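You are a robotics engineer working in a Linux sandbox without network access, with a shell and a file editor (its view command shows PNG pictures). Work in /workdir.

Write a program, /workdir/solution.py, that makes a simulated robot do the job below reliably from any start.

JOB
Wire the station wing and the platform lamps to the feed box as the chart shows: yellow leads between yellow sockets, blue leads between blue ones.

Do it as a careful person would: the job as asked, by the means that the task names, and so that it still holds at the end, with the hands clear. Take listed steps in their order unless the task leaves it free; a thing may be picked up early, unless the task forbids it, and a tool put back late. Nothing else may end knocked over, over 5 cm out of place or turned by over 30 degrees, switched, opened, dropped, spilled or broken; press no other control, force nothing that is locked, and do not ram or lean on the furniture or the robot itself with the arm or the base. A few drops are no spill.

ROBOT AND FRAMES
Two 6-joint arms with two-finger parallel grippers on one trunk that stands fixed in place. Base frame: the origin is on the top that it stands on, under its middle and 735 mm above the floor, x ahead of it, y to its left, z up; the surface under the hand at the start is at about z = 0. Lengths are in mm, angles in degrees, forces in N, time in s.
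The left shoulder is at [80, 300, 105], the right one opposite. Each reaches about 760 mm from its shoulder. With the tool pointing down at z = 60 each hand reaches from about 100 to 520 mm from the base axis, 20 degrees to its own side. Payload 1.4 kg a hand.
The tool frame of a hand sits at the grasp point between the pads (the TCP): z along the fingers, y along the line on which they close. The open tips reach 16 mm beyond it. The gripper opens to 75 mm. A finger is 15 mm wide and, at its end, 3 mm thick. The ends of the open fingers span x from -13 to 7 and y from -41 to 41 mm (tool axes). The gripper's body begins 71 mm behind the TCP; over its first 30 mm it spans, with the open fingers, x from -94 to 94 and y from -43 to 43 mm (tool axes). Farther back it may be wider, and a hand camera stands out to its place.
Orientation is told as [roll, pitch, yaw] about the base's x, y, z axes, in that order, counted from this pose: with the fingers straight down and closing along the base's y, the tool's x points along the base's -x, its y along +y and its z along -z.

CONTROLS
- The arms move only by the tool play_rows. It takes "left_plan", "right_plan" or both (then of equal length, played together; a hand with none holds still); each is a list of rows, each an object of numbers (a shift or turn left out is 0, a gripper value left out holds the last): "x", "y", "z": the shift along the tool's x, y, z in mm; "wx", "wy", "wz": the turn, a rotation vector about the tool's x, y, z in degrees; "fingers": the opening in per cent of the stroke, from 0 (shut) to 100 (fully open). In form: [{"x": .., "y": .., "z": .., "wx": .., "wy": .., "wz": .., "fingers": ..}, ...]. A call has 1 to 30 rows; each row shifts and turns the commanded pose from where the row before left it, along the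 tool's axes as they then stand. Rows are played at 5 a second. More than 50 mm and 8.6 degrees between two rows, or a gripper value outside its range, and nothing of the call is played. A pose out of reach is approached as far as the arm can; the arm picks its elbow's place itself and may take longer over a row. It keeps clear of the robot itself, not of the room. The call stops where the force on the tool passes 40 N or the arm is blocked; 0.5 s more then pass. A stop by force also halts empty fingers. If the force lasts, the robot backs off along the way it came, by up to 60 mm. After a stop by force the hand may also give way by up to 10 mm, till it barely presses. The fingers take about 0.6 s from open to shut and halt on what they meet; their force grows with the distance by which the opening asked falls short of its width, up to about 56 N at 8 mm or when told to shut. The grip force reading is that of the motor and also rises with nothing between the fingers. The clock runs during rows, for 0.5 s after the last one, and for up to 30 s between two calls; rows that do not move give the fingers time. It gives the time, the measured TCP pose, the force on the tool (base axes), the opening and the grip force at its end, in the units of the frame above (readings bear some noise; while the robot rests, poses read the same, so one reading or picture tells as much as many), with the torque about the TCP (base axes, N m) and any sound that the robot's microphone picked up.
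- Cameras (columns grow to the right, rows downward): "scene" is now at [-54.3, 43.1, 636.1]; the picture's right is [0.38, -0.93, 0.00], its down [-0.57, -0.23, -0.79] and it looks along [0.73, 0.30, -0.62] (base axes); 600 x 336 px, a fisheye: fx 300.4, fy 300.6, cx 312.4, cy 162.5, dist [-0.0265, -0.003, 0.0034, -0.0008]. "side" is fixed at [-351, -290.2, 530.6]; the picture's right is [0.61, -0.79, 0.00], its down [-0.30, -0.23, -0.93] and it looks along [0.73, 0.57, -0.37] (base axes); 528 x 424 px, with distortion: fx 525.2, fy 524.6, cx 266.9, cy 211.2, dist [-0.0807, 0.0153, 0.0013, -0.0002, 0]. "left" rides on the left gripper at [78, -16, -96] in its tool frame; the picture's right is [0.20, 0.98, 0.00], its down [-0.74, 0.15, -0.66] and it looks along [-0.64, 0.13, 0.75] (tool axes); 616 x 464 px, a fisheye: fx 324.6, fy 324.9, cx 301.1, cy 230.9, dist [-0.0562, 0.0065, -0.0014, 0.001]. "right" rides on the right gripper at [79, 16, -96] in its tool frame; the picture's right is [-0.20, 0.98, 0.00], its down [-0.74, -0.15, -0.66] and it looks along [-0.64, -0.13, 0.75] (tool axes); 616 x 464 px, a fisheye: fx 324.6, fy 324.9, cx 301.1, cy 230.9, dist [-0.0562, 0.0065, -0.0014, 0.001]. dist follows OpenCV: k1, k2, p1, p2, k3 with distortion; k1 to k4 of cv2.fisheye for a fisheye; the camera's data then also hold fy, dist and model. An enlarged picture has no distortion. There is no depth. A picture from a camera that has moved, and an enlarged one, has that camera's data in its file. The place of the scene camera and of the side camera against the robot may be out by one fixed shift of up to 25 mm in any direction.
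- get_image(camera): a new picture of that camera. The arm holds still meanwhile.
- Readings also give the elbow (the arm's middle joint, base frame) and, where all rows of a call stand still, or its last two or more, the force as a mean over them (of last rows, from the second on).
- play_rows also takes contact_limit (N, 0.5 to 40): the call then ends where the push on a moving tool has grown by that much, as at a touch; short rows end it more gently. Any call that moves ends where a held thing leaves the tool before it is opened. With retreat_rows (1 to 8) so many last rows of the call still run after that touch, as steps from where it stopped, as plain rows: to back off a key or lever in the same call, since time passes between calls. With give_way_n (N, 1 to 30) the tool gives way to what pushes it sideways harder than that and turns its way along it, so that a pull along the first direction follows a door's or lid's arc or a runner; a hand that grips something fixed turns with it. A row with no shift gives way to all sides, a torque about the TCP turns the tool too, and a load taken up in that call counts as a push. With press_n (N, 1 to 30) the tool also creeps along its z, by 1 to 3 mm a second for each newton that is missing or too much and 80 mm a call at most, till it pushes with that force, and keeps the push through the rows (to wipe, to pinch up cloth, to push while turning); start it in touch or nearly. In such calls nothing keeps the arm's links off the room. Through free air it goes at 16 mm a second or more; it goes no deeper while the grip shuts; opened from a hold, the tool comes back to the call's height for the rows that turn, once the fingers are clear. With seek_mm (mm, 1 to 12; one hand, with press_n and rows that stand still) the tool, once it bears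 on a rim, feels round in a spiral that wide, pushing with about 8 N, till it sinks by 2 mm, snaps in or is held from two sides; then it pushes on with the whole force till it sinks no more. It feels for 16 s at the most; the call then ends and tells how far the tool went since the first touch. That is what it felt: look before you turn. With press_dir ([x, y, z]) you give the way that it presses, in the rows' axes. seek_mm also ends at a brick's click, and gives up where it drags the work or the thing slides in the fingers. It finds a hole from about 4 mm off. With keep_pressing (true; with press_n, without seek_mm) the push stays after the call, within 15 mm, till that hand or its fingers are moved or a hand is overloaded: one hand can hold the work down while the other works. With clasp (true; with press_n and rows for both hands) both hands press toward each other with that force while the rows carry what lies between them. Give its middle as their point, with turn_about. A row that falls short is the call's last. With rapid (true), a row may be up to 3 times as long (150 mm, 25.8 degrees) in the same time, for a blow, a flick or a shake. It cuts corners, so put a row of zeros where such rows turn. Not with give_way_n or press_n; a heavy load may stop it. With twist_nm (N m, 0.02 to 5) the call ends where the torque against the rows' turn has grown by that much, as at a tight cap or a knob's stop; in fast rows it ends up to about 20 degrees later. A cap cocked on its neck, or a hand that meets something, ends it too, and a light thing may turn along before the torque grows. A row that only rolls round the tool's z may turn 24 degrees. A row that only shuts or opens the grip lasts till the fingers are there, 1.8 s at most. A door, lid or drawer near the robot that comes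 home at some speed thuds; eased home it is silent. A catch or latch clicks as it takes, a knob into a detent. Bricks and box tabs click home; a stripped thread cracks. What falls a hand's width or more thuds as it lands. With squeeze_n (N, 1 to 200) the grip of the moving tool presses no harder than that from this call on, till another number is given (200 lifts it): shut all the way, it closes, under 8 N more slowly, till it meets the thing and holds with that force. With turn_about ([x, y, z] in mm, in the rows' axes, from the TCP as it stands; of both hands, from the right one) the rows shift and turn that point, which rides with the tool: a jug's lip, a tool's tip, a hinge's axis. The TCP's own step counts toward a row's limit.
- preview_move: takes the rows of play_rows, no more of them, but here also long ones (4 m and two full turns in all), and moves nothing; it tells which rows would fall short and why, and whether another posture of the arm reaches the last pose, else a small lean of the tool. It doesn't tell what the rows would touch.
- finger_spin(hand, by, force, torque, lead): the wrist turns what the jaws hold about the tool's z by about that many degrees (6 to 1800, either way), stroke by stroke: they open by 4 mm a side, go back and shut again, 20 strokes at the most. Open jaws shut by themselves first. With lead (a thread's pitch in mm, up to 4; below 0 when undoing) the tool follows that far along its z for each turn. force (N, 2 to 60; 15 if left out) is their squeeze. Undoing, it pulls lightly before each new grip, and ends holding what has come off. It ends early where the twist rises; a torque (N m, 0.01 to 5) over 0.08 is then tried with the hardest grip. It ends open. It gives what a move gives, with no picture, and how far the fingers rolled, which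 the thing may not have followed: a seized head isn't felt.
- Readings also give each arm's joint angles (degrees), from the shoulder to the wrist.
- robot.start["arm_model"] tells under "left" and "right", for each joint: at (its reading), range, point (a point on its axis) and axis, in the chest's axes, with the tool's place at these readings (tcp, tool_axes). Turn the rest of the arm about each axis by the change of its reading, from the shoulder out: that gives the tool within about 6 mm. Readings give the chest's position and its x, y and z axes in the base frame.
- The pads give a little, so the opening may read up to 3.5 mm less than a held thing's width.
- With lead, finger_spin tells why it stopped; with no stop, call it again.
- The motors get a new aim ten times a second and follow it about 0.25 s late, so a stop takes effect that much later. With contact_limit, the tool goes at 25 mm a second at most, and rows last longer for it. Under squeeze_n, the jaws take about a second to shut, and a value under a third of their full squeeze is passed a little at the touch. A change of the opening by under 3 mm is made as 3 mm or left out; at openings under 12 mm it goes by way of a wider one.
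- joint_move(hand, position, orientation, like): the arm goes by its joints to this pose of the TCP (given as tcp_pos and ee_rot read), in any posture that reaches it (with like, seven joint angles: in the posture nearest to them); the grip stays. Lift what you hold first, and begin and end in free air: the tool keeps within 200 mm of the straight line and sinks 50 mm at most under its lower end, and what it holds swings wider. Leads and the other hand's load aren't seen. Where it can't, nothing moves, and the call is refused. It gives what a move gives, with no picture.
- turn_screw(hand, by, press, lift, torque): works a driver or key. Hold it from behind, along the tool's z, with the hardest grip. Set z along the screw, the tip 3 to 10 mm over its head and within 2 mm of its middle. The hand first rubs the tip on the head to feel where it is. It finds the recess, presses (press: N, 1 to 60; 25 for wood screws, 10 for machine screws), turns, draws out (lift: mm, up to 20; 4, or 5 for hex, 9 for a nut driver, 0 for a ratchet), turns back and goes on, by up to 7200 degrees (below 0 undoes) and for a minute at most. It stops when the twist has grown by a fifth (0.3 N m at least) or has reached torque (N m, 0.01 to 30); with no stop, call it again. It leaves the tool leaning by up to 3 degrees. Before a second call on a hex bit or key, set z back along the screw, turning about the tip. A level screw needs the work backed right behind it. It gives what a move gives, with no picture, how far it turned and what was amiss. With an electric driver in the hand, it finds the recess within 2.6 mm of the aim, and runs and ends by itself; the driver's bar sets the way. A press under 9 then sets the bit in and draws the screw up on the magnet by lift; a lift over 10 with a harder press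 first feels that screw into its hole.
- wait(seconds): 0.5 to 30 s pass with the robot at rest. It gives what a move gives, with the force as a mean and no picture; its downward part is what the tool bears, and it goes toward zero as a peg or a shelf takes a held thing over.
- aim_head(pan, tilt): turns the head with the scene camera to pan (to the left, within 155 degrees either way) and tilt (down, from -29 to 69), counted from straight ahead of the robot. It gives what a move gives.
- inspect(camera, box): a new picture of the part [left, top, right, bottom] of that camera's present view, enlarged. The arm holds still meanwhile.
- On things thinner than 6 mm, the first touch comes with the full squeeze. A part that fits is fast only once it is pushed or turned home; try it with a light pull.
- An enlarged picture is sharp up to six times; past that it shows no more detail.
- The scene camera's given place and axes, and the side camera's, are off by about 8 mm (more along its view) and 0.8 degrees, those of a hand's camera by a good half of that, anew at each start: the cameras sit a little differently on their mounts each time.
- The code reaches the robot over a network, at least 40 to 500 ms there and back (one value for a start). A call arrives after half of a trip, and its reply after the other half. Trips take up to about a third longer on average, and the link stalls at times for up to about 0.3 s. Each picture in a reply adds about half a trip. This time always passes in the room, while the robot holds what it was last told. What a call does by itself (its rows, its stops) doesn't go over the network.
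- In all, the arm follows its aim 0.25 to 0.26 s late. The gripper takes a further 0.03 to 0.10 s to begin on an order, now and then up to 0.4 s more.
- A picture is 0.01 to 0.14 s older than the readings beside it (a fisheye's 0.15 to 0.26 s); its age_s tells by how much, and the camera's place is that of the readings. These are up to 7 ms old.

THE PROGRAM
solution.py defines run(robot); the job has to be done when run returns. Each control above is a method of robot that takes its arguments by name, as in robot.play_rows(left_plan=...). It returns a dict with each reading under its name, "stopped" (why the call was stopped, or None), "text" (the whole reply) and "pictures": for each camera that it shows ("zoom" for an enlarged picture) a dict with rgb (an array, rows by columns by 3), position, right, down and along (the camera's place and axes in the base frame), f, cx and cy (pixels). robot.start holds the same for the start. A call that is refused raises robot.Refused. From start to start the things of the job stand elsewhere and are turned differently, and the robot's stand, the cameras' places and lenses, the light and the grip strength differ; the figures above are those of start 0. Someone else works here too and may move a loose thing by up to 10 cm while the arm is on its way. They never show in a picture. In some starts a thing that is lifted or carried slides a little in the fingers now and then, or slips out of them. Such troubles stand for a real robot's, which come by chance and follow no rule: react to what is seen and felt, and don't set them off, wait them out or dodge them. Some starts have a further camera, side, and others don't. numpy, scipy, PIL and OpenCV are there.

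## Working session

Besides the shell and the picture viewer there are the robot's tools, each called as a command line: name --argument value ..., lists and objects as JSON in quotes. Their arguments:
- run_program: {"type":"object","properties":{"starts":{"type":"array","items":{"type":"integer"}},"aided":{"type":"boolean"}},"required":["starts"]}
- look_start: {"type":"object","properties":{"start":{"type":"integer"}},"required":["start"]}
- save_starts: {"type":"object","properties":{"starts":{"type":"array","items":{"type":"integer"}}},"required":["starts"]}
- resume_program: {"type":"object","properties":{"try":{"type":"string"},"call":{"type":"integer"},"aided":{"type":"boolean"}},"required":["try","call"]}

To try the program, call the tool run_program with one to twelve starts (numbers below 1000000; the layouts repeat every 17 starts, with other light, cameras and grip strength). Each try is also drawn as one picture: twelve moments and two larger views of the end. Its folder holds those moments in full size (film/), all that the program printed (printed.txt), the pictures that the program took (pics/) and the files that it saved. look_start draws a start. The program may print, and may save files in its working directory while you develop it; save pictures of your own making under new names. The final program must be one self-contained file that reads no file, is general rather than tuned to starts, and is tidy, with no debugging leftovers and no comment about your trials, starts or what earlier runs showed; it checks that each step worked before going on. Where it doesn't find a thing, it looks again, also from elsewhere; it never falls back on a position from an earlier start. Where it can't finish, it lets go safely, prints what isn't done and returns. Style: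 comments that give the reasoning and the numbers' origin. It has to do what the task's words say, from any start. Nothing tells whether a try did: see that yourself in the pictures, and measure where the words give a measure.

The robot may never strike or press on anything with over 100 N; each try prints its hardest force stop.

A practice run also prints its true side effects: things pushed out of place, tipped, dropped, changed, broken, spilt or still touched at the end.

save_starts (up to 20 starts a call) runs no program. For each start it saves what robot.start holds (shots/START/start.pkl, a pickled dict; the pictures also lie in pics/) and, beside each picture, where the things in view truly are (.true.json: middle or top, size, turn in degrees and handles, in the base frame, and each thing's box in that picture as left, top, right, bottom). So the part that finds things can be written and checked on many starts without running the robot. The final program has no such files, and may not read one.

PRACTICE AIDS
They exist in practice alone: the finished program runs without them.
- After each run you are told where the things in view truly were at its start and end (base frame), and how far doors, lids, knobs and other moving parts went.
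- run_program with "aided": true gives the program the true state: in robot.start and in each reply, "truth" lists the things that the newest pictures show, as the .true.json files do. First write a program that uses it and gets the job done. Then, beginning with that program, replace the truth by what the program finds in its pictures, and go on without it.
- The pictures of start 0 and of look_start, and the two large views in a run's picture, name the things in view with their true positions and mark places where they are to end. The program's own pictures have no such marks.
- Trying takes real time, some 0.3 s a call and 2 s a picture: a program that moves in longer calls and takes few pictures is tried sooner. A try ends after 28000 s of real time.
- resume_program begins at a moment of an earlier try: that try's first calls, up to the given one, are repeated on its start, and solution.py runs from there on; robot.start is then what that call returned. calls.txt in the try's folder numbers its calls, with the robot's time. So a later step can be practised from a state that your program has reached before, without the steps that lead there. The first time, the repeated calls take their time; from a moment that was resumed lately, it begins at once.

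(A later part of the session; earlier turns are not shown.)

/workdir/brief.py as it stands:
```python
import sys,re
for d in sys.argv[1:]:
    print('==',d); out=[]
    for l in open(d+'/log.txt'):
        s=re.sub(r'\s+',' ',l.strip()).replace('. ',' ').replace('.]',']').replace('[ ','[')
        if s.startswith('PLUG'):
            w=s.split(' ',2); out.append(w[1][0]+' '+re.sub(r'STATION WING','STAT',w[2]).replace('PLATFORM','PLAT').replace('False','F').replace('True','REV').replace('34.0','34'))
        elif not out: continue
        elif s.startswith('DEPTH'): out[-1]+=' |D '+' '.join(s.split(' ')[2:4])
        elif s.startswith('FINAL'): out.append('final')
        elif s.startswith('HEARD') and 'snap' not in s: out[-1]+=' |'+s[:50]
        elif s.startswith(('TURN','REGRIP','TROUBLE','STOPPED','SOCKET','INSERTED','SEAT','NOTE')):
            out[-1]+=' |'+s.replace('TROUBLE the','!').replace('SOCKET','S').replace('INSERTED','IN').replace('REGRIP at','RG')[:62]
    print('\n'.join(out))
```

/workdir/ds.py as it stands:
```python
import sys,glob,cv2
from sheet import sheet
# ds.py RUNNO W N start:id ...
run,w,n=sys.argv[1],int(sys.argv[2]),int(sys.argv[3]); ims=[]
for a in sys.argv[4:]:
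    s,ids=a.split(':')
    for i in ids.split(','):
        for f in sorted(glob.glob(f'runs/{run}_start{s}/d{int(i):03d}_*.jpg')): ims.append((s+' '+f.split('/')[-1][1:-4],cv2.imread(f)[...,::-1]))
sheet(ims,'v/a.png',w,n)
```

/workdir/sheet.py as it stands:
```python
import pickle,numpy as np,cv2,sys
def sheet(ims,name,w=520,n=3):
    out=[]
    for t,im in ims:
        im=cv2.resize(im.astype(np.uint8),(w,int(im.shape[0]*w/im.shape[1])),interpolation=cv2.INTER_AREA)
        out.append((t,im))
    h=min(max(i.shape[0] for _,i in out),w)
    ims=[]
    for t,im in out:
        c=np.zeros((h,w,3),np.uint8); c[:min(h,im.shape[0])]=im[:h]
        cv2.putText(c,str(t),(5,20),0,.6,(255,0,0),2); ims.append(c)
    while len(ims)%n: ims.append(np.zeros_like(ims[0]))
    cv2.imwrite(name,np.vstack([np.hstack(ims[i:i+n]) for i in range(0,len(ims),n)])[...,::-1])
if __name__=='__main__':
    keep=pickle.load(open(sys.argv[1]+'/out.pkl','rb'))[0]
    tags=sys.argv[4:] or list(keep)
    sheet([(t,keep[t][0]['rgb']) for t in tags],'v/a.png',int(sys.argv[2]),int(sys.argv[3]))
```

```bash
cd /workdir && python3 brief.py runs/017_start17 runs/017_start18 runs/017_start26 runs/017_start28 runs/017_start30 runs/017_start32 runs/017_start38 runs/017_start41 | cut -c1-260
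```

```text
== runs/017_start17
y LAMPS [-89 -53 5] 115 (34, F, -3) 23.5 |! fingers do not come to rest beside the plug
b STAT [-61 136 6] -66 (-5, F, 0) 56.8 |RG [-70 0 6] -56 |! plug is not in the fingers
b STAT [-71 4 6] -66 (34, F, 0) 115.5 |S 197.8 0 A26 |! pin does not come to rest over the socket
b WING [-105 86 5] -35 (34, F, -3) 194.8 |S -94.95 0 B12 |IN False 12 259.7 |D 9.7 0.73 |SEAT -94.95 9.65118138345084 26 0 30 |SEATED True 20 285.7 |D 10.7 0.55
b STAT [-134 -23 5] 173 (15, F, 0) 290.4 |RG [-190 0 6] 153 |S 197.8 0 C26 |IN False 26 365.9 |D 9.8 0.88 |SEAT 197.8 9.81825872758143 26 45 30 |SEATED True 20 392.8 |D 13.9 0.84
y PLAT [-55 -38 5] 118 (-25, F, 0) 398.1 |RG [-150 -40 6] 118 |! plug in the fingers is not clearly seen
y PLAT [-150 -41 5] 134 (34, F, 0) 449.1 |S -197.8 0 A26 |IN True 22 511.5 |D 12.9 0.7
y LAMPS [-92 -57 5] 109 (34, F, 0) 516.6 |S 94.95 0 B26 |IN True 12 565.0 |D 13.9 0.7
b LAMPS [-233 -59 5] 114 (34, F, 0) 570.1 |S 60.95 0 C26 |IN True 12 616.3 |D 13.9 0.76
b PLAT [-197 -37 5] 170 (34, F, 0) 621.3 |S -231.8 0 A26 |IN True 26 694.0 |D 12.2 0.63
y STAT [-168 50 6] -169 (-15, F, -7) 699.1 |RG [-210 20 6] 171 |S 231.8 10 B26 |IN True 16 774.0 |D 14.3 0.61
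y WING [-252 24 5] -159 (15, F, 0) 779.2 |RG [-290 40 6] -169 |S -60.95 0 C26 |IN True 26 856.1 |D 12.1 0.77
final |D 13.9 0.79 |D 10.4 0.47 |D 14.2 0.66 |D 13.3 0.67 |D 13.8 0.68 |D 12.1 0.78 |D 13.8 0.74 |D 13.6 0.73
== runs/017_start18
b WING [-71 51 6] -111 (5, F, 0) 33.7 |RG [-70 -20 6] -71 |! plug is not in the fingers
y LAMPS [-77 -94 5] 120 (15, F, 0) 94.8 |RG [-110 -60 6] 110 |S 94.95 0 B26 |IN True 18 199.1 |D 13.7 0.66
y PLAT [-42 -74 6] 119 (-25, F, -7) 206.6 |! fingers do not come to rest beside the plug
y PLAT [-42 -74 5] 119 (-25, F, -7) 252.4 |! fingers do not come to rest beside the plug
y PLAT [-42 -74 6] 119 (-25, F, -7) 297.6 |! fingers do not come to rest beside the plug
y PLAT [-42 -74 6] 119 (-25, F, -9) 342.5 |! fingers do not come to rest beside the plug |STOPPED stopped in row 3 (left hand): the force on the tool pa |NOTE anchored [0 0 0 0 0 0] [-0.17 0.02 0.08 -0.06 -0.31 -0.01
y PLAT [-42 -75 6] 119 (-25, F, -7) 387.0 |! fingers do not come to rest beside the plug
y PLAT [-42 -75 6] 119 (-25, F, -7) 432.0 |! fingers do not come to rest beside the plug
b WING [-69 -17 5] -92 (5, F, 0) 477.4 |RG [-110 -80 6] -92 |! plug is not in the fingers
b LAMPS [-190 -88 5] 114 (34, F, 0) 537.0 |S 60.95 0 C26 |! pin does not find the hole
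b WING [-111 -37 6] -117 (15, F, 0) 666.5 |RG [-70 -40 6] -67 |! plug is not clearly seen
y WING [-183 129 6] -85 (5, F, 0) 725.8 |RG [-170 80 6] -45 |! plug is not in the fingers
b STAT [-36 34 6] -115 (-25, F, 9) 790.9 |! fingers do not come to rest beside the plug
b WING [-78 -37 5] -91 (15, F, 0) 834.9 |RG [-150 -40 6] -81 |! plug is not in the fingers
y STAT [-143 131 6] -85 (-15, F, -7) 896.5 |RG [-90 80 6] -45 |! plug is not clearly seen
y WING [-169 72 5] -61 (34, F, 0) 959.0 |S -60.95 0 A26 |! pin does not find the hole
y STAT [-76 66 6] -105 (5, F, 0) 1108.7 |RG [-70 0 6] -65 |! plug is not clearly seen
y STAT [-63 -13 6] -96 (5, F, 0) 1172.7 |RG [-250 -20 6] -106 |! plug is not in the fingers
final |D 13.7 0.54
== runs/017_start26
y LAMPS [-75 -110 5] 82 (34, F, 0) 23.9 |S 94.95 0 A26 |IN True 24 82.2 |D 13.3 0.73
y PLAT [-34 -111 6] 71 (34, F, -9) 87.6 |! fingers do not come to rest beside the plug
y PLAT [-34 -111 6] 71 (34, F, -9) 120.9 |! fingers do not come to rest beside the plug
y PLAT [-34 -111 6] 71 (34, F, -9) 154.6 |! fingers do not come to rest beside the plug
y PLAT [-34 -111 6] 71 (34, F, -9) 188.4 |! fingers do not come to rest beside the plug
y PLAT [-34 -111 6] 71 (34, F, -9) 221.8 |! fingers do not come to rest beside the plug
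y PLAT [-34 -111 6] 71 (34, F, -9) 255.5 |! fingers do not come to rest beside the plug
b WING [-79 109 6] -94 (5, F, 0) 289.0 |! fingers do not come to rest beside the plug
b STAT [-39 106 6] -94 (-5, F, 7) 319.4 |RG [-90 40 6] -44 |! plug is not clearly seen
b STAT [-88 33 6] -83 (15, F, 0) 364.4 |RG [-90 40 6] -53 |! plug is not in the fingers
b WING [-79 109 6] -92 (-5, F, 0) 407.1 |RG [-70 100 6] -42 |S -94.95 0 B12 |IN False 12 474.6 |D 9.3 0.71 |SEAT -94.95 9.2696242432827 26 0 30 |SEATED True 17 500.3 |D 13.7 0.64
b STAT [-75 -94 6] -159 (-15, F, 0) 505.2 |! plug is not clearly seen
b STAT [-75 -94 6] -158 (-15, F, 0) 527.6 |! plug is not clearly seen
b STAT [-75 -94 6] -159 (-15, F, 0) 550.2 |! plug is not clearly seen
b STAT [-75 -94 6] -159 (-15, F, 0) 572.5 |! plug is not clearly seen
b LAMPS [-227 -52 6] 87 (34, F, 0) 594.6 |S 60.95 0 C26 |IN True 12 642.5 |D 13.7 0.63
b PLAT [-180 -43 5] 139 (-25, F, -5) 647.4 |RG [-230 -40 6] 139 |RG [-230 -40 6] 139 |S -231.8 0 A26 |IN True 16 731.6 |D 13.5 0.79
y STAT [-185 38 6] -113 (15, F, 0) 736.7 |RG [-90 40 6] -53 |S 231.8 0 B26 |IN True 16 796.9 |D 13.7 0.86
y WING [-219 56 6] -122 (15, F, 0) 802.4 |RG [-250 0 6] -122 |S -60.95 0 C26 |STOPPED stopped in row 5 (left hand): the arm was blocked; the |IN True 24 875.7 |NOTE anchored [-0.52 -2.37 0.69 0.03 -0.7 -1.15] [0.09 -0.08 0 |D 11.6 0.72
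final |D 13.3 0.7 |D 14.0 0.62 |D 12.6 0.77 |D 13.8 0.85 |D 12.0 0.74 |D 13.9 0.76
== runs/017_start28
b STAT [-106 22 6] -95 (15, F, 0) 26.6 |RG [-70 0 6] -65 |S 197.8 0 A26 |! plug in the fingers is not clearly seen
b WING [-145 24 6] -95 (15, F, 0) 85.9 |RG [-150 0 6] -75 |! plug is not in the fingers
b WING [-149 -3 6] -86 (34, F, 0) 128.4 |S -94.95 0 B12 |IN False 12 182.6 |D 10.9 0.81 |SEAT -94.95 10.872700973745609 26 0 30 |SEATED True 14 210.4 |D 13.3 0.78
b STAT [-71 8 6] -150 (-25, F, -5) 216.0 |RG [-170 0 6] 170 |RG [-170 0 6] 170 |S 197.8 0 C26 |! plug has slid in the fingers
b STAT [-167 -2 5] 164 (34, F, 0) 297.5 |S 197.8 0 A26 |! plug has slid in the fingers
b STAT [-166 -12 5] 137 (34, F, -3) 354.7 |RG [-170 -20 6] 137 |! plug is not clearly seen
y WING [-168 125 6] -75 (15, F, 0) 400.7 |RG [-110 160 6] -25 |! plug is not clearly seen
b STAT [-168 -15 6] 133 (34, F, -3) 447.2 |S 197.8 0 B26 |IN True 20 516.7 |D 14.1 0.68
y STAT [-48 92 6] -111 (-25, F, 3) 522.8 |! fingers do not come to rest beside the plug
y WING [-112 145 5] -52 (15, F, 0) 555.8 |RG [-70 160 6] -22 |! plug is not in the fingers
y LAMPS [-87 -99 6] 61 (5, REV, 0) 605.7 |TURN to [-150 -60 6] 121
y PLAT [-49 -117 5] 76 (34, F, 0) 646.1 |! fingers do not come to rest beside the plug
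y LAMPS [-150 -60 5] 110 (34, F, 0) 685.6 |S 94.95 0 C26 |! pin does not find the hole
y LAMPS [-145 -44 6] 117 (34, F, 0) 785.5 |RG [-130 -20 6] 107 |! plug is not clearly seen
y LAMPS [-120 -39 5] 123 (34, F, -5) 832.4 |S 94.95 0 A26 |IN False 26 936.6 |D 10.1 0.76 |SEAT 94.95 10.11489281609559 26 0 30 |SEATED True 23 968.2 |D 13.4 0.66
y PLAT [-50 -114 6] 19 (-25, REV, 0) 973.7 |TURN to [-110 -200 6] -81
y PLAT [-103 -200 6] -78 (34, F, 0) 1016.3 |S -197.8 0 B26 |IN True 10 1077.5 |D 14.0 0.7
y STAT [-35 94 6] -106 (-25, F, 9) 1083.5 |! fingers do not come to rest beside the plug
y WING [-71 151 5] -28 (34, F, 0) 1123.0 |S -60.95 0 C26 |STOPPED stopped in row 5 (left hand): the arm was blocked; the |IN False 24 1202.1 |NOTE anchored [-0.69 -1.87 0.31 0.44 -1.66 -0.59] [0.12 0.08 - |D 11.8 0.77 |SEAT -60.95 11.792874172631336 26 0 30 |S
final |D 13.8 0.69 |D 13.6 0.69 |D 11.4 0.8 |D 13.6 0.72 |D 14.0 0.72
== runs/017_start30
b WING [-107 120 6] -52 (34, F, 0) 25.4 |! fingers do not come to rest beside the plug
b LAMPS [-93 28 5] 116 (15, F, 0) 62.3 |! fingers do not come to rest beside the plug
b STAT [-76 145 6] -53 (15, F, 0) 100.4 |! place is out of reach |NOTE ["left hand out of reach, approached as far as the arm ca |NOTE anchored [0.44 -5.13 -2.37 -2.87 0.66 0.93] [0.06 -0.16 0
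b PLAT [-51 49 5] 114 (-25, F, 0) 134.3 |RG [-170 40 6] 134 |S -231.8 0 B26 |IN True 16 205.1 |D 14.6 0.75
b LAMPS [-76 35 5] 104 (15, F, 0) 210.8 |RG [-130 20 6] 104 |S 60.95 0 C26 |IN True 12 289.2 |D 13.7 0.72
b WING [-106 120 5] -52 (34, F, 0) 294.6 |! fingers do not come to rest beside the plug
y PLAT [-40 -102 6] 120 (-25, F, -9) 330.0 |! fingers do not come to rest beside the plug
b STAT [-75 145 6] -53 (15, F, 0) 365.5 |! fingers do not come to rest beside the plug
b WING [-105 117 6] -50 (34, F, 0) 402.0 |S -94.95 0 A26 |! plug in the fingers is not clearly seen
b WING [-64 83 5] -45 (34, F, 3) 453.1 |S -94.95 0 B12 |IN True 10 521.6 |D 12.9 0.76
y LAMPS [-75 -123 6] 120 (-25, F, 9) 526.9 |! fingers do not come to rest beside the plug
b STAT [-52 127 5] 3 (-25, REV, 0) 570.6 |TURN to [-70 40 6] -57
b STAT [-69 41 6] -57 (34, F, 0) 611.2 |S 197.8 0 C26 |IN True 14 666.8 |D 13.8 0.8
y LAMPS [-69 -120 5] 114 (-25, F, 7) 672.6 |RG [-130 -120 6] 104 |! plug is not in the fingers
y PLAT [-38 -94 6] 117 (-25, F, -9) 729.7 |! fingers do not come to rest beside the plug
y STAT [-180 107 6] -67 (15, F, 0) 766.5 |RG [-130 120 6] -37 |S 231.8 0 A26 |! pin does not come to rest over the socket
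y WING [-208 94 6] -127 (15, F, 0) 850.3 |RG [-250 120 6] -177 |S -60.95 0 B26 |! plug in the fingers is not clearly seen
y LAMPS [-123 -107 5] 132 (-25, F, -5) 910.1 |RG [-170 -120 6] 132 |! plug is not clearly seen
y LAMPS [-150 -125 6] 162 (34, F, -3) 952.3 |S 94.95 0 C26 |IN True 12 1012.1 |D 12.7 0.6
y PLAT [-40 -93 6] 121 (-25, F, -9) 1017.6 |! fingers do not come to rest beside the plug
y PLAT [-40 -93 6] 121 (-25, F, -9) 1052.9 |! fingers do not come to rest beside the plug
y PLAT [-40 -93 6] 121 (-25, F, -9) 1088.1 |! fingers do not come to rest beside the plug
y PLAT [-40 -93 6] 121 (-25, F, -9) 1123.8 |! fingers do not come to rest beside the plug
y STAT [-177 57 6] -86 (15, F, 0) 1159.3 |RG [-210 20 6] -86 |S 231.8 0 A26 |IN True 24 1233.2 |D 13.9 0.62
final |D 13.9 0.72 |D 13.6 0.76 |D 13.9 0.76 |D 13.0 0.74 |D 13.9 0.64 |D 12.8 0.59
== runs/017_start32
b LAMPS [-78 -48 5] 85 (34, F, 0) 27.7 |S 60.95 0 A26 |IN True 18 97.1 |D 13.6 0.7
b PLAT [-35 -46 5] 99 (-15, F, -9) 103.0 |! fingers do not come to rest beside the plug
b PLAT [-35 -46 5] 100 (-15, F, -9) 145.6 |! fingers do not come to rest beside the plug
y LAMPS [-146 11 5] 122 (34, F, 0) 188.9 |S 94.95 0 B12 |IN False 12 250.6 |D 8.7 0.63 |SEAT 94.95 8.725582196821165 26 0 30 |SEATED True 20 285.3 |D 13.8 0.65
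y PLAT [-54 41 6] 132 (-25, F, 0) 291.5 |RG [-170 20 6] 132 |S -197.8 0 C26 |STOPPED stopped in row 5 (left hand): the arm was blocked; the |IN False 18 393.2 |NOTE anchored [-0.69 -2.22 1.03 0.36 -1.97 0.6 ] [0.07 -0.02 0 |D 9.0 0.76 |SEAT -197.8 9.0336364118
b PLAT [-34 -46 5] 99 (-15, F, -9) 439.0 |! fingers do not come to rest beside the plug
b PLAT [-34 -46 5] 99 (-15, F, -9) 482.7 |! fingers do not come to rest beside the plug
b WING [-92 131 6] -110 (-5, F, 0) 523.6 |RG [-70 20 6] -50 |S -94.95 0 A26 |IN True 16 627.0 |D 13.9 0.66
b STAT [-40 117 6] -59 (-15, F, 9) 633.4 |! plug is not clearly seen
b STAT [-40 117 6] -59 (-15, F, 9) 661.8 |! plug is not clearly seen
b STAT [-40 117 6] -59 (-15, F, 9) 690.1 |! plug is not clearly seen
b STAT [-40 117 6] -59 (-15, F, 9) 718.4 |! plug is not clearly seen
b STAT [-40 117 6] -59 (-15, F, 9) 747.0 |! plug is not clearly seen
b STAT [-40 117 6] -59 (-15, F, 9) 775.0 |! plug is not clearly seen
b PLAT [-34 -46 5] 99 (-15, F, -9) 803.1 |! fingers do not come to rest beside the plug
b PLAT [-34 -46 5] 99 (-15, F, -9) 847.9 |! fingers do not come to rest beside the plug
y WING [-198 94 6] -97 (5, F, 0) 892.3 |RG [-270 160 6] 163 |S -60.95 0 B26 |STOPPED stopped in row 5 (left hand): the arm was blocked; the |IN False 24 984.2 |NOTE anchored [-0.51 -2.02 1.24 -0.57 -1.73 -0.13] [0.08 0.01  |D 9.6 0.76 |SEAT -60.95 9.5663715380
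y STAT [-167 82 6] -156 (-25, F, 3) 1036.4 |RG [-210 140 6] 144 |S 231.8 10 C26 |IN True 18 1126.1 |D 13.7 0.86
final |D 13.1 0.7 |D 14.0 0.77 |D 13.7 0.86 |D 10.7 0.72 |D 13.8 0.66 |D 13.7 0.68
== runs/017_start38
y LAMPS [-77 -75 6] 106 (15, F, 0) 29.4 |RG [-130 -80 6] 106 |S 94.95 0 C26 |IN True 14 91.0 |D 13.7 0.78
y PLAT [-38 -63 6] 108 (-25, F, -9) 95.9 |STOPPED stopped in row 9 (left hand): the force on the tool pa |! hand met something over the plug |NOTE anchored [0.07 -2.21 -1.82 -1.46 0.12 0.07] [-0.04 0.05 0
y PLAT [-38 -63 6] 108 (-25, F, -9) 124.0 |STOPPED stopped in row 8 (left hand): the force on the tool pa |! hand met something over the plug |NOTE anchored [-0.01 -2.3 -1.55 -1.59 -0.02 -0.06] [-0.06 0.03
y PLAT [-38 -63 6] 108 (-25, F, -9) 151.7 |STOPPED stopped in row 9 (left hand): the force on the tool pa |! hand met something over the plug |NOTE anchored [0.09 -2.57 -1.36 -1.97 0.13 0.17] [-0.06 0.07 -
y PLAT [-38 -63 6] 108 (-25, F, -9) 179.8 |STOPPED stopped in row 9 (left hand): the force on the tool pa |! hand met something over the plug |NOTE anchored [0.06 -2.23 -1.58 -1.85 0.03 0.1 ] [-0.08 0.06 0
y PLAT [-38 -63 6] 108 (-25, F, -9) 208.5 |STOPPED stopped in row 9 (left hand): the force on the tool pa |! hand met something over the plug |NOTE anchored [0.01 -2.33 -1.47 -1.74 0.04 0.01] [-0.04 0.01 0
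y PLAT [-38 -63 6] 108 (-25, F, -9) 236.2 |STOPPED stopped in row 9 (left hand): the force on the tool pa |! hand met something over the plug |NOTE anchored [-0.08 -2.16 -1.62 -1.67 -0.03 -0.11] [-0.04 0.0
b WING [-72 61 6] -121 (5, F, 3) 264.6 |RG [-90 80 6] -81 |RG [-90 80 6] -81 |S -94.95 0 A26 |IN True 26 356.8 |D 12.9 0.78
b STAT [-50 33 6] -144 (-25, F, 9) 361.9 |! plug is not clearly seen
b STAT [-44 30 6] -134 (-25, F, 9) 384.4 |! fingers do not come to rest beside the plug
b STAT [-44 30 6] -135 (-25, F, 9) 418.8 |! fingers do not come to rest beside the plug
b STAT [-44 30 6] -134 (-25, F, 9) 453.5 |RG [-90 -80 6] -84 |RG [-90 -80 6] -84 |RG [-90 -80 6] -84 |! plug does not sit well in the fingers
b STAT [-80 -93 6] -109 (15, F, 0) 567.8 |RG [-110 -80 6] -89 |S 197.8 0 B12 |IN False 12 636.4 |D 9.1 0.8 |SEAT 197.8 9.114215241482256 26 0 30 |SEATED True 20 665.8 |D 13.8 0.66
b LAMPS [-214 -34 5] 86 (34, F, 0) 671.0 |S 60.95 0 C26 |IN True 14 721.0 |D 13.7 0.75
b PLAT [-168 -27 6] 140 (25, F, -9) 726.2 |RG [-210 -60 6] 140 |S -231.8 0 A26 |IN True 20 791.2 |D 12.4 0.75
y STAT [-146 122 6] -96 (15, F, 0) 796.3 |RG [-110 100 6] -76 |S 231.8 0 B26 |IN True 14 865.1 |D 13.8 0.77
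y WING [-185 124 6] -132 (15, F, 0) 870.5 |RG [-210 80 6] -132 |RG [-210 80 6] -132 |S -60.95 0 C26 |IN True 20 944.4 |D 14.3 0.71
final |D 13.8 0.69 |D 13.7 0.72 |D 14.0 0.71 |D 14.0 0.74 |D 13.7 0.81 |D 14.3 0.67 |D 14.0 0.6
== runs/017_start41
b WING [-123 95 5] -103 (34, F, 0) 26.7 |S -94.95 0 B26 |IN True 14 77.9 |D 14.5 0.71
b STAT [-80 81 5] -143 (-5, F, 0) 83.5 |RG [-110 180 6] -103 |S 197.8 0 C26 |IN True 12 148.4 |D 14.3 0.73
y LAMPS [-111 -33 6] 117 (5, F, 0) 153.9 |RG [-170 -120 6] -153 |S 94.95 0 A26 |IN True 20 225.5 |D 13.9 0.73
y PLAT [-73 -12 6] 132 (-5, F, 0) 230.9 |RG [-110 100 6] 92 |RG [-110 100 6] 92 |RG [-110 100 6] 92 |! plug is not clearly seen
y PLAT [-117 113 5] 125 (15, F, 0) 307.7 |RG [-150 120 6] 105 |RG [-150 120 6] 105 |S -197.8 0 B12 |IN False 12 392.5 |D 9.0 0.79 |SEAT -197.8 8.975009438348017 26 -45 30 |SEATED True 32 428.5 |D 11.7 0.74
b LAMPS [-216 -20 5] 56 (34, F, 0) 434.5 |S 60.95 0 C26 |IN True 12 487.2 |D 14.6 0.68
b PLAT [-175 -17 6] 155 (15, F, 0) 492.3 |RG [-210 -60 6] -165 |S -231.8 -5 A26 |IN True 22 560.2 |D 11.8 0.85
y STAT [-195 79 5] -100 (34, F, 0) 566.8 |S 231.8 0 B26 |IN True 14 617.8 |D 13.7 0.67
y WING [-233 98 6] -129 (34, F, 0) 623.3 |S -60.95 0 C26 |IN True 10 681.9 |D 14.6 0.6
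final |D 13.8 0.72 |D 13.3 0.76 |D 13.9 0.72 |D 11.9 0.84 |D 13.3 0.7 |D 14.6 0.58 |D 13.9 0.64 |D 11.1 0.75
```

View /workdir/start0/pics/000_scene.png

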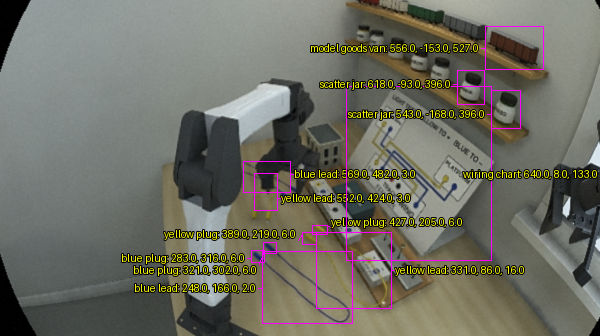

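```bash
cd /workdir && cat > ent.py <<'E'
import sys,re
for d in sys.argv[1:]:
    L=[re.sub(r'\s+',' ',l.strip()).replace('. ',' ').replace('.]',']').replace('[ ','[') for l in open(d+'/log.txt')]
    sock=None;last=None;n=0;want=False;held=None
    for l in L:
        if l.startswith('SOCKET'): sock=l[7:];n=0
        if l.startswith('held'): held=l
        if l.startswith('socket tip'):
            if want: print(d[-2:],sock,'n',n,last,'->',re.sub(r' 0\.\d+ \d+ .*','',l[11:]),'|',pr,'|',held[5:]); want=False;n=0
            else: last=re.sub(r' 0\.\d+ \d+ .*','',l[11:]);n+=1
        if l.startswith('press 8 '): want=True; pr=re.findall(r'\[[^\]]*\]',l)[1]
E
python3 ent.py runs/017_start* | cut -c1-200
```

```text
17 197.8 0 A26 n 3 [0.2 -0.4 4.2] lean [-0.3 0.1] -> [-0.5 -1.7 -0.4] lean [0.1 0.7] | [-0.3 0.5 7.9] | [-2 0 0] [-1.1 -0.9 1.5] 0.8 11.8
17 -94.95 0 B12 n 3 [-0.1 0.5 5.4] lean [-2.4 -0 ] -> [-2.4 -1.2 0.1] lean [-0.7 0.5] | [-3.3 0.9 13 ] | [2 0 0] [-1.2 -0.6 -0.6] 0.72 11.8
17 -94.95 0 B12 n 2 [0.4 -> [-0.2 0.2 -5.2] lean [-1.8 -0.1] | [2.4 1.1 5.7] | [2 0 0] [-1.2 -0.7 -0.9] 0.71 11.8
17 197.8 0 C26 n 4 [-0.7 -0.3 1.9] lean [-1.9 0.2] -> [-0.4 0.2 -7.2] lean [-1.9 -0.5] | [-0.6 -1.2 8.5] | [26 0 -0] [1.5 -0.9 -1.7] 0.58 10.3
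17 -197.8 0 A26 n 5 [-0.4 -0.2 3.7] lean [0.1 0.1] -> [0.1 0.1 -4.1] lean [0.8 0.1] | [2.9 0.5 5.5] | [1 -0 -0] [0.9 -0.5 1.1] 0.8 11.8
17 94.95 0 B26 n 3 [0.6 0.3 3.4] lean [-2 -0.1] -> [-0.5 0.1 -8.6] lean [-1.1 0.3] | [0.5 1.3 8.6] | [2 -0 0] [0.1 -0.4 1.1] 0.79 11.8
17 60.95 0 C26 n 2 [-0.6 0.7 3.2] lean [-1.9 0.1] -> [-0.1 0.3 -8.7] lean [-1.6 0.8] | [0.2 1.7 8.3] | [-0 -0 0] [-0.2 -0.3 1.4] 0.8 11.8
17 -231.8 0 A26 n 3 [-0.6 0 4.6] lean [0.3 0.1] -> [-2.8 -0.1 -0 ] lean [1.3 0 ] | [2.4 1.9 6 ] | [1 -1 -0] [3.4 -0.3 1 ] 0.83 11.8
17 -231.8 0 A26 n 3 [0.2 -0.2 3.5] lean [0.3 -0.1] -> [-0.1 -0 -3.7] lean [1.3 -0.3] | [2.5 1.4 3.2] | [1 -1 -0] [3.3 -0.3 0.9] 0.84 11.8
17 231.8 10 B26 n 5 [-0.8 -0.4 3.5] lean [-1.9 -0.3] -> [-0.8 -0.1 -7.2] lean [-0.5 0.2] | [1.5 1.8 7.1] | [-2 -2 3] [5.9 -0 -3.3] 0.71 11.0
17 -60.95 0 C26 n 6 [1 -0.1 3.8] lean [-2.2 -0.2] -> [0.3 0.1 -4.8] lean [-1.5 0.2] | [0.1 0.1 8.8] | [6 0 -0] [-0.7 -0.4 -1.2] 0.67 11.8
18 94.95 0 B26 n 4 [-0.3 -0.7 3 ] lean [-1.7 0.2] -> [-0 0.1 -7.5] lean [-1 0.4] | [-0.1 0.9 8.8] | [1 -0 1] [3.8 -0.2 -0.3] 0.88 11.5
18 60.95 0 C26 n 2 [-0.4 -0.4 3.6] lean [-1 0] -> [-3.2 -3.4 0.2] lean [-0.3 1.4] | [1.2 2 7 ] | [1 -0 1] [1.1 0.1 -0 ] 0.85 11.9
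18 60.95 0 C26 n 2 [-0.1 0.3 0.6] lean [-2.2 0.2] -> [-1.2 -0.3 -1.1] lean [-1.9 1 ] | [2.8 2.4 6.2] | [1 0 1] [0.8 0.1 0.4] 0.81 11.9
18 60.95 0 C26 n 3 [-0.2 0 3.1] lean [-2.4 0.2] -> [-2.7 -2.8 0.2] lean [-1.8 1.4] | [0.6 1.5 7.6] | [1 0 1] [0.7 0.1 0.4] 0.78 11.9
18 -60.95 0 A26 n 2 [0.8 0.5 4.1] lean [-0.1 -0 ] -> [-3.1 -2 0.1] lean [1.6 0.9] | [1.5 1.5 3.3] | [-1 -0 1] [1.8 0 0.9] 0.83 11.5
18 -60.95 0 A26 n 6 [0.1 0.5 2.1] lean [0.4 0.1] -> [-2.6 -0.9 0.1] lean [1.6 1.2] | [4.2 1.2 2.6] | [-1 -1 1] [1.8 -0 0.8] 0.79 11.5
18 -60.95 0 A26 n 4 [1 0.3 3.3] lean [-0.4 -0.1] -> [-4.3 -2.7 0.1] lean [1.3 1.3] | [2.5 2.6 4.1] | [-1 -0 1] [1.6 -0.1 1 ] 0.83 11.5
26 94.95 0 A26 n 2 [-0.7 -0.4 3.5] lean [0.2 0.1] -> [-0.1 0 -4.1] lean [0.6 0.5] | [0.3 1.6 6.4] | [-1 -0 0] [0.9 0.3 2.2] 0.82 11.9
26 -94.95 0 B12 n 2 [0.9 0 4.1] lean [-2.2 0.1] -> [-3.7 0.4 -6.1] lean [-5.9 0.6] | [-2.5 -1.4 11.5] | [-0 0 0] [-1 -0.1 -2.1] 0.68 10.6
26 60.95 0 C26 n 2 [-0.3 -0.4 2.8] lean [-1.1 0.1] -> [0.1 0.2 -9.2] lean [-0.9 0.6] | [-0.8 0.7 9.3] | [0 0 0] [0.5 0 1.5] 0.83 11.9
26 -231.8 0 A26 n 2 [-0.6 0.2 3.8] lean [0.4 -0.5] -> [-0.4 0 -5.9] lean [0.7 -1.1] | [3.1 -0.5 4.7] | [56 4 2] [1.9 0.3 -2.5] 0.84 10.9
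26 231.8 0 B26 n 2 [-0 0.1 -0.7] lean [-1.8 -0.1] -> [0.8 0.1 -8.5] lean [-2.8 0.4] | [0.1 -1.5 8.5] | [-0 1 0] [0.6 0.1 -1.3] 0.7 11.9
26 -60.95 0 C26 n 3 [0.1 0 4.3] lean [-1.9 0.1] -> [0.6 0 -7.9] lean [-1.2 0.6] | [-1 0.5 10.2] | [0 0 0] [0 -0.1 1.4] 0.87 11.9
28 -94.95 0 B12 n 2 [-1 -0.1 1.8] lean [-1.6 0.3] -> [0 0.5 -7.7] lean [-0.3 -0.5] | [1.7 1.2 7.3] | [-1 -1 -0] [1.3 -1.4 1.2] 0.71 11.5
28 197.8 0 B26 n 4 [-0.3 0.5 -1.6] lean [-2 0.4] -> [-0.5 0.1 -7.1] lean [-1 -0.1] | [2.5 2.6 6 ] | [9 -1 -1] [4.9 -0.9 -0.7] 0.71 11.2
28 94.95 0 C26 n 4 [0.4 1 4.7] lean [-2.3 -0.1] -> [-2.3 -0.7 0.1] lean [-1.3 0.6] | [0.2 2.5 9.2] | [1 -0 -1] [1.4 -0.9 1.3] 0.73 11.5
28 94.95 0 C26 n 3 [-0.3 -0.2 2 ] lean [-1.6 0.1] -> [-1.6 -1.3 -0 ] lean [-1.2 0.5] | [0.5 2.4 10.1] | [1 0 -0] [1.3 -0.9 1.4] 0.75 11.5
28 94.95 0 C26 n 2 [0.6 0.4 4.8] lean [-1.9 -0.1] -> [-2.2 -0.8 0 ] lean [-0.9 0.3] | [1.5 1 8.6] | [1 -0 -0] [1.2 -0.9 1.5] 0.75 11.5
28 94.95 0 A26 n 7 [0.1 1.1 5.4] lean [-0.9 -0.4] -> [-2.5 -0.3 0.2] lean [0.7 0.2] | [0.3 1.8 6.8] | [8 1 -0] [-0.5 -0.9 -0.3] 0.7 11.2
28 94.95 0 A26 n 5 [1.2 0.1 3.9] lean [-0.1 -0 ] -> [0.4 0.3 -3 ] lean [0 -0.4] | [4 1.5 3.9] | [6 3 -0] [-0.7 -1.2 -0.1] 0.61 11.4
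28 -197.8 0 B26 n 5 [-0.3 -0.8 1.7] lean [-2.1 -0 ] -> [0.3 0.2 -9.2] lean [-0.5 -0.2] | [-2.3 0.6 8.7] | [0 -0 -0] [0.9 -0.7 1.2] 0.75 11.5
28 -60.95 0 C26 n 3 [0.6 -0.2 4.1] lean [-1.9 -0.1] -> [-2.8 0.8 -5 ] lean [-6 -0] | [0.6 0.7 7.1] | [-0 1 -0] [-0.6 -0.7 1.4] 0.66 11.8
30 -231.8 0 B26 n 2 [0.1 -0.3 1.2] lean [-1.5 -0.4] -> [-0.8 0.1 -7.4] lean [-2.2 -1.7] | [-0.9 0 9.9] | [-2 2 1] [0.1 -2 -2.9] 0.67 10.2
30 60.95 0 C26 n 4 [0.7 -0.1 2.1] lean [-2 -0] -> [-0.3 0.2 -8.6] lean [-1 0.7] | [-0.1 -0.3 8.4] | [1 -0 0] [-0.5 -2 -0.3] 0.73 11.8
30 -94.95 0 B12 n 2 [-0.3 -0.9 4.7] lean [-2 -0.1] -> [-1.9 -1.8 0.1] lean [-0.8 0.3] | [-4.6 0.1 11.7] | [-4 -0 -0] [3 -2 0.1] 0.69 11.4
30 -94.95 0 B12 n 3 [0.2 0.2 4.5] lean [-2 0] -> [-2.4 0.5 -6.9] lean [-5.3 0.6] | [1.8 0.1 7.2] | [-4 -0 -0] [2.9 -1.9 0.1] 0.74 11.4
30 197.8 0 C26 n 3 [-0.1 -0.9 3.3] lean [-2.4 0 ] -> [-0.5 0 -9.2] lean [-1.4 0.3] | [-0.7 0.7 10.3] | [-3 -0 0] [0.6 -1.7 1 ] 0.67 11.4
30 94.95 0 C26 n 5 [-0.3 -0.7 2.8] lean [-1.7 0 ] -> [-0 0.1 -8.8] lean [-1.5 0.7] | [-0.8 -0.4 8.7] | [7 1 -0] [-0.9 -1.4 0.1] 0.75 11.6
30 231.8 0 A26 n 2 [0.3 -0.1 -1.7] lean [1.2 -0.1] -> [0.5 0.3 -4.1] lean [1.3 0 ] | [-0.6 -1.3 5.6] | [6 -4 0] [3.2 -1.1 0.8] 0.72 11.2
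32 60.95 0 A26 n 2 [-0.3 -0.5 3.4] lean [-0.2 -0.2] -> [-0.4 0.2 -4.5] lean [0.3 0.1] | [1.7 0.9 4.9] | [0 1 -1] [-1.4 -1.3 -0.9] 0.77 11.7
32 94.95 0 B12 n 4 [-1 -> [-0.1 0.1 -4.5] lean [-1.5 0.8] | [-0.5 -0.2 8.1] | [0 -0 -1] [4.3 -0.9 0.1] 0.72 11.4
32 -197.8 0 C26 n 4 [-0.6 0.8 3.3] lean [-1.3 0.1] -> [1.4 0.4 -14.4] lean [2 0.3] | [-2.6 -0.1 10.7] | [31 -9 1] [12.4 -1 3.8] 0.6 10.1
32 -94.95 0 A26 n 5 [0.5 0.3 3.6] lean [-0.1 -0.1] -> [0 0 -7.8] lean [-0.5 -0.1] | [0.1 -0.4 7.3] | [1 2 -0] [3 -1.1 -3.7] 0.72 10.9
32 -60.95 0 B26 n 2 [-0.4 -0.7 2.9] lean [-1.5 0.1] -> [-0.9 0.2 -8 ] lean [1.6 0.8] | [-1.8 -1.6 11.1] | [26 -5 1] [5.8 -1.2 1.3] 0.6 10.4
32 231.8 10 C26 n 3 [0.8 -0.4 2.8] lean [-1.4 -0.3] -> [0 0.1 -7.7] lean [-1 0.7] | [0.3 1.1 8.1] | [4 -5 -1] [3 -0.9 0.5] 0.73 11.4
38 94.95 0 C26 n 3 [0.6 0.3 4.2] lean [-2.3 -0.2] -> [-0.1 0.1 -8.1] lean [-0.7 0.6] | [0.7 2.1 8.5] | [8 0 0] [-1.4 1.1 -1.5] 0.81 11.2
38 -94.95 0 A26 n 3 [-0.1 -0.8 2.6] lean [0.1 0.1] -> [-0 -0 -3.8] lean [0.9 -0 ] | [2.5 0.1 7 ] | [2 1 -0] [-0.9 -0.1 -0.8] 0.83 11.8
38 197.8 0 B12 n 3 [-0.1 0.8 3.7] lean [-2.8 -0.4] -> [-0.6 0 -7.9] lean [-0.9 0.5] | [1.3 0.5 10.4] | [29 4 -1] [4.2 -0.2 3.4] 0.5 10.1
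38 60.95 0 C26 n 2 [0 0.5 2.6] lean [-2 0.1] -> [-0.5 0.2 -8.1] lean [-0.3 0.9] | [-0.5 -0.4 10.2] | [3 -1 -0] [4.6 -0.1 0.5] 0.82 11.5
38 -231.8 0 A26 n 2 [-0.5 -0.1 4.9] lean [-0.2 0 ] -> [-0.1 0 -7 ] lean [1 -0.9] | [0.5 -1.2 4.6] | [0 0 -0] [0.3 0.1 0.4] 0.82 11.8
38 231.8 0 B26 n 6 [-0.3 -0.3 3.4] lean [-1.8 0 ] -> [0.2 0.1 -8.4] lean [-1.1 0.9] | [-0.6 -0.3 9.8] | [1 -1 -0] [1 0.1 -0.4] 0.68 11.8
38 -60.95 0 C26 n 2 [-0.8 0.1 3.4] lean [-2.1 0.1] -> [0.5 -0 -7.9] lean [-0.8 0.2] | [-2.5 -0 11.5] | [-1 -1 -0] [0.5 0 0.3] 0.76 11.8
41 -94.95 0 B26 n 3 [-0.4 -0.4 4.8] lean [-1.8 -0 ] -> [-0 -0 -7.3] lean [-0.9 -0.9] | [2.1 -1.4 6.6] | [-1 -0 0] [-0.4 -0.5 0 ] 0.84 11.6
41 197.8 0 C26 n 2 [0.6 0.4 4.7] lean [-2.1 -0.2] -> [0.3 0.5 -8.7] lean [-0.2 -0.3] | [0.6 1.5 9.2] | [28 -6 1] [3.2 -0.7 1.2] 0.86 10.2
41 94.95 0 A26 n 3 [0.5 0.1 2.8] lean [0.1 0 ] -> [0.2 0 -7.9] lean [1.6 3 ] | [-2 1 8.6] | [58 -1 0] [-0.8 -1 -6.1] 0.65 8.8
41 -197.8 0 B12 n 4 [0.5 0.3 1.7] lean [-2 -0.1] -> [0.3 0.1 -7.7] lean [-2.1 -0.5] | [-0.3 2.2 9.5] | [-1 -2 -0] [2.5 -0.6 0.1] 0.88 11.6
41 60.95 0 C26 n 4 [0.6 -0.2 4 ] lean [-2 0] -> [-0.2 0.5 -8.5] lean [-1.3 -0.8] | [0.4 -0 9.9] | [2 0 0] [3.1 -0.8 0.5] 0.82 11.6
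41 -231.8 -5 A26 n 3 [-0.7 0.3 2.3] lean [0.5 -0.2] -> [-0 0.1 -4.2] lean [-0.4 -0.3] | [1.9 -3.2 4.7] | [-1 -0 2] [3 -0.5 -2.8] 0.8 11.2
41 231.8 0 B26 n 2 [0.7 -0.6 2.6] lean [-2.6 0.1] -> [0.1 -0 -8.4] lean [-1.7 -0.1] | [2.8 1.1 6.5] | [1 -0 0] [0.7 -0.5 0.7] 0.81 11.6
41 -60.95 0 C26 n 6 [0.7 -0.4 4 ] lean [-2.8 0.1] -> [-0 0.3 -9.1] lean [-2.4 -0.7] | [-0.5 0.6 10 ] | [-1 -0 -0] [3.7 -0.6 0.4] 0.72 11.6
```

```bash
cd /workdir && for s in 17 18 26 28 30 32 38 41; do grep -B3 "TROUBLE the plug in the fingers is not clearly\|TROUBLE the plug has slid\|TROUBLE the pin does not come" runs/017_start$s/log.txt | grep "#\|held\|TROUB" | sed "s/^/$s /"; done; echo; for s in 17 18 26 28 30 32 38 41; do grep -B2 "TROUBLE the plug is not clearly" runs/017_start$s/log.txt | grep "#\|lying" | tr '\n' ' ' | sed 's/lying  *[^ ]*lying//g' | cut -c1-700| sed "s/^/$s /"; echo; done
```

```text
17   held [-2.  0.  0.] [-1.1 -0.9  1.7] 0.78 11.8
17    # 44 held
17 TROUBLE the pin does not come to rest over the socket
17   held [36.  8.  4.] [ 0.6 -0.  -1.9] 0.36 10.8
17    # 96 held
17 TROUBLE the plug in the fingers is not clearly seen
28    # 9 aim
28   held [-8. 10.  1.] [-3.  -2.3 -0.4] 0.35 11.2
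28    # 10 held
28 TROUBLE the plug in the fingers is not clearly seen
28   held [25. -4. -1.] [ 0.3 -1.6 -4.8] 0.57 9.8
28    # 49 held
28 TROUBLE the plug has slid in the fingers
28   held [30. -7.  2.] [ 9.4 -1.3  3.4] 0.52 10.2
28    # 60 held
28 TROUBLE the plug has slid in the fingers
30    # 93 aim
30   held [-1. 16. -1.] [ 4.2 -2.1  2.3] 0.33 11.6
30    # 94 held
30 TROUBLE the plug in the fingers is not clearly seen
30   held [ 0.  1. -0.] [-0.6 -1.4  0.9] 0.75 11.8
30    # 182 held
30 TROUBLE the pin does not come to rest over the socket
30    # 192 held
30   held [5. 1. 4.] [-5.1 -1.4 -4.8] 0.39 9.2
30    # 193 held
30 TROUBLE the plug in the fingers is not clearly seen


18   lying [-63.2 -54.9   6. ] -68 [-4. -6.] 0.14 (30, -12, 0, 0)    # 114  [-88.2  74.1   4.5] -63 [-2. 27.] 0.22 (30, -12, 0, 0)    # 147  [-65.5   0.3   6.7] -73 [-5. 30.] 0.15 (30, -12, 0, 0)    # 184 lying 

26   lying [-95.   49.2   7.9] -44 [-1. 27.] 0.16 (30, -12, 0, 0)    # 78  [-72.5 -94.6   8.8] -165 [-4. -5.] 0.31 (30, -12, 0, 0)    # 108  [-75.1 -95.3   8.6] -166 [-3. -3.] 0.31 (30, -12, 0, 0)    # 112  [-78.1 -96.1  11.1] -166 [-11.   5.] 0.34 (30, -12, 0, 0)    # 116  [-78.  -96.4  10.6] -166 [-11.   5.] 0.32 (30, -12, 0, 0)    # 120 lying 

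28   lying [-168.9  -14.8    7.4] 133 [6. 1.] 0.34 (30, -12, 0, 0)    # 68  [-116.5  161.     6.8] -34 [-3. 30.] 0.19 (30, -12, 0, 0)    # 76  [-126.7  -27.2    7.5] 124 [ 0. 35.] 0.25 (30, -12, 0, 0)    # 155 lying 

30   lying [-155.4 -132.4    5.1] 133 [ 2. 28.] 0.26 (30, -12, 0, 0)    # 200 lying 

32   lying [-38.3 115.8   7.4] -58 [-2.  1.] 0.1 (30, -12, 0, 0)    # 118  [-41.4 120.5   2.6] -58 [ 1. -1.] 0.16 (30, -12, 0, 0)    # 122  [-36.7 109.7   6.5] -52 [ 3. 19.] 0.1 (30, -12, 0, 0)    # 126  [-39.1 117.1   6.3] -58 [1. 0.] 0.1 (30, -12, 0, 0)    # 130  [-39.3 117.1   5.9] -58 [ 0. -0.] 0.08 (30, -12, 0, 0)    # 134  [-38.4 119.5   5.6] -84 [-3. 28.] 0.14 (30, -12, 0, 0)    # 138 lying 

38   lying [-38.6  33.3   1.2] -135 [-1. -4.] 0.22 (30, -12, 0, 0)    # 79 lying 

41   lying [-115.3  107.1    5.1] 100 [1. 0.] 0.35 (30, -12, 0, 0)    # 63 lying 
```

```bash
cd /workdir && python3 ds.py 017 400 4 17:96,44 28:9,10,49,60 30:93,94,193 26:108 32:118 38:79
```

```text
(no output)
```

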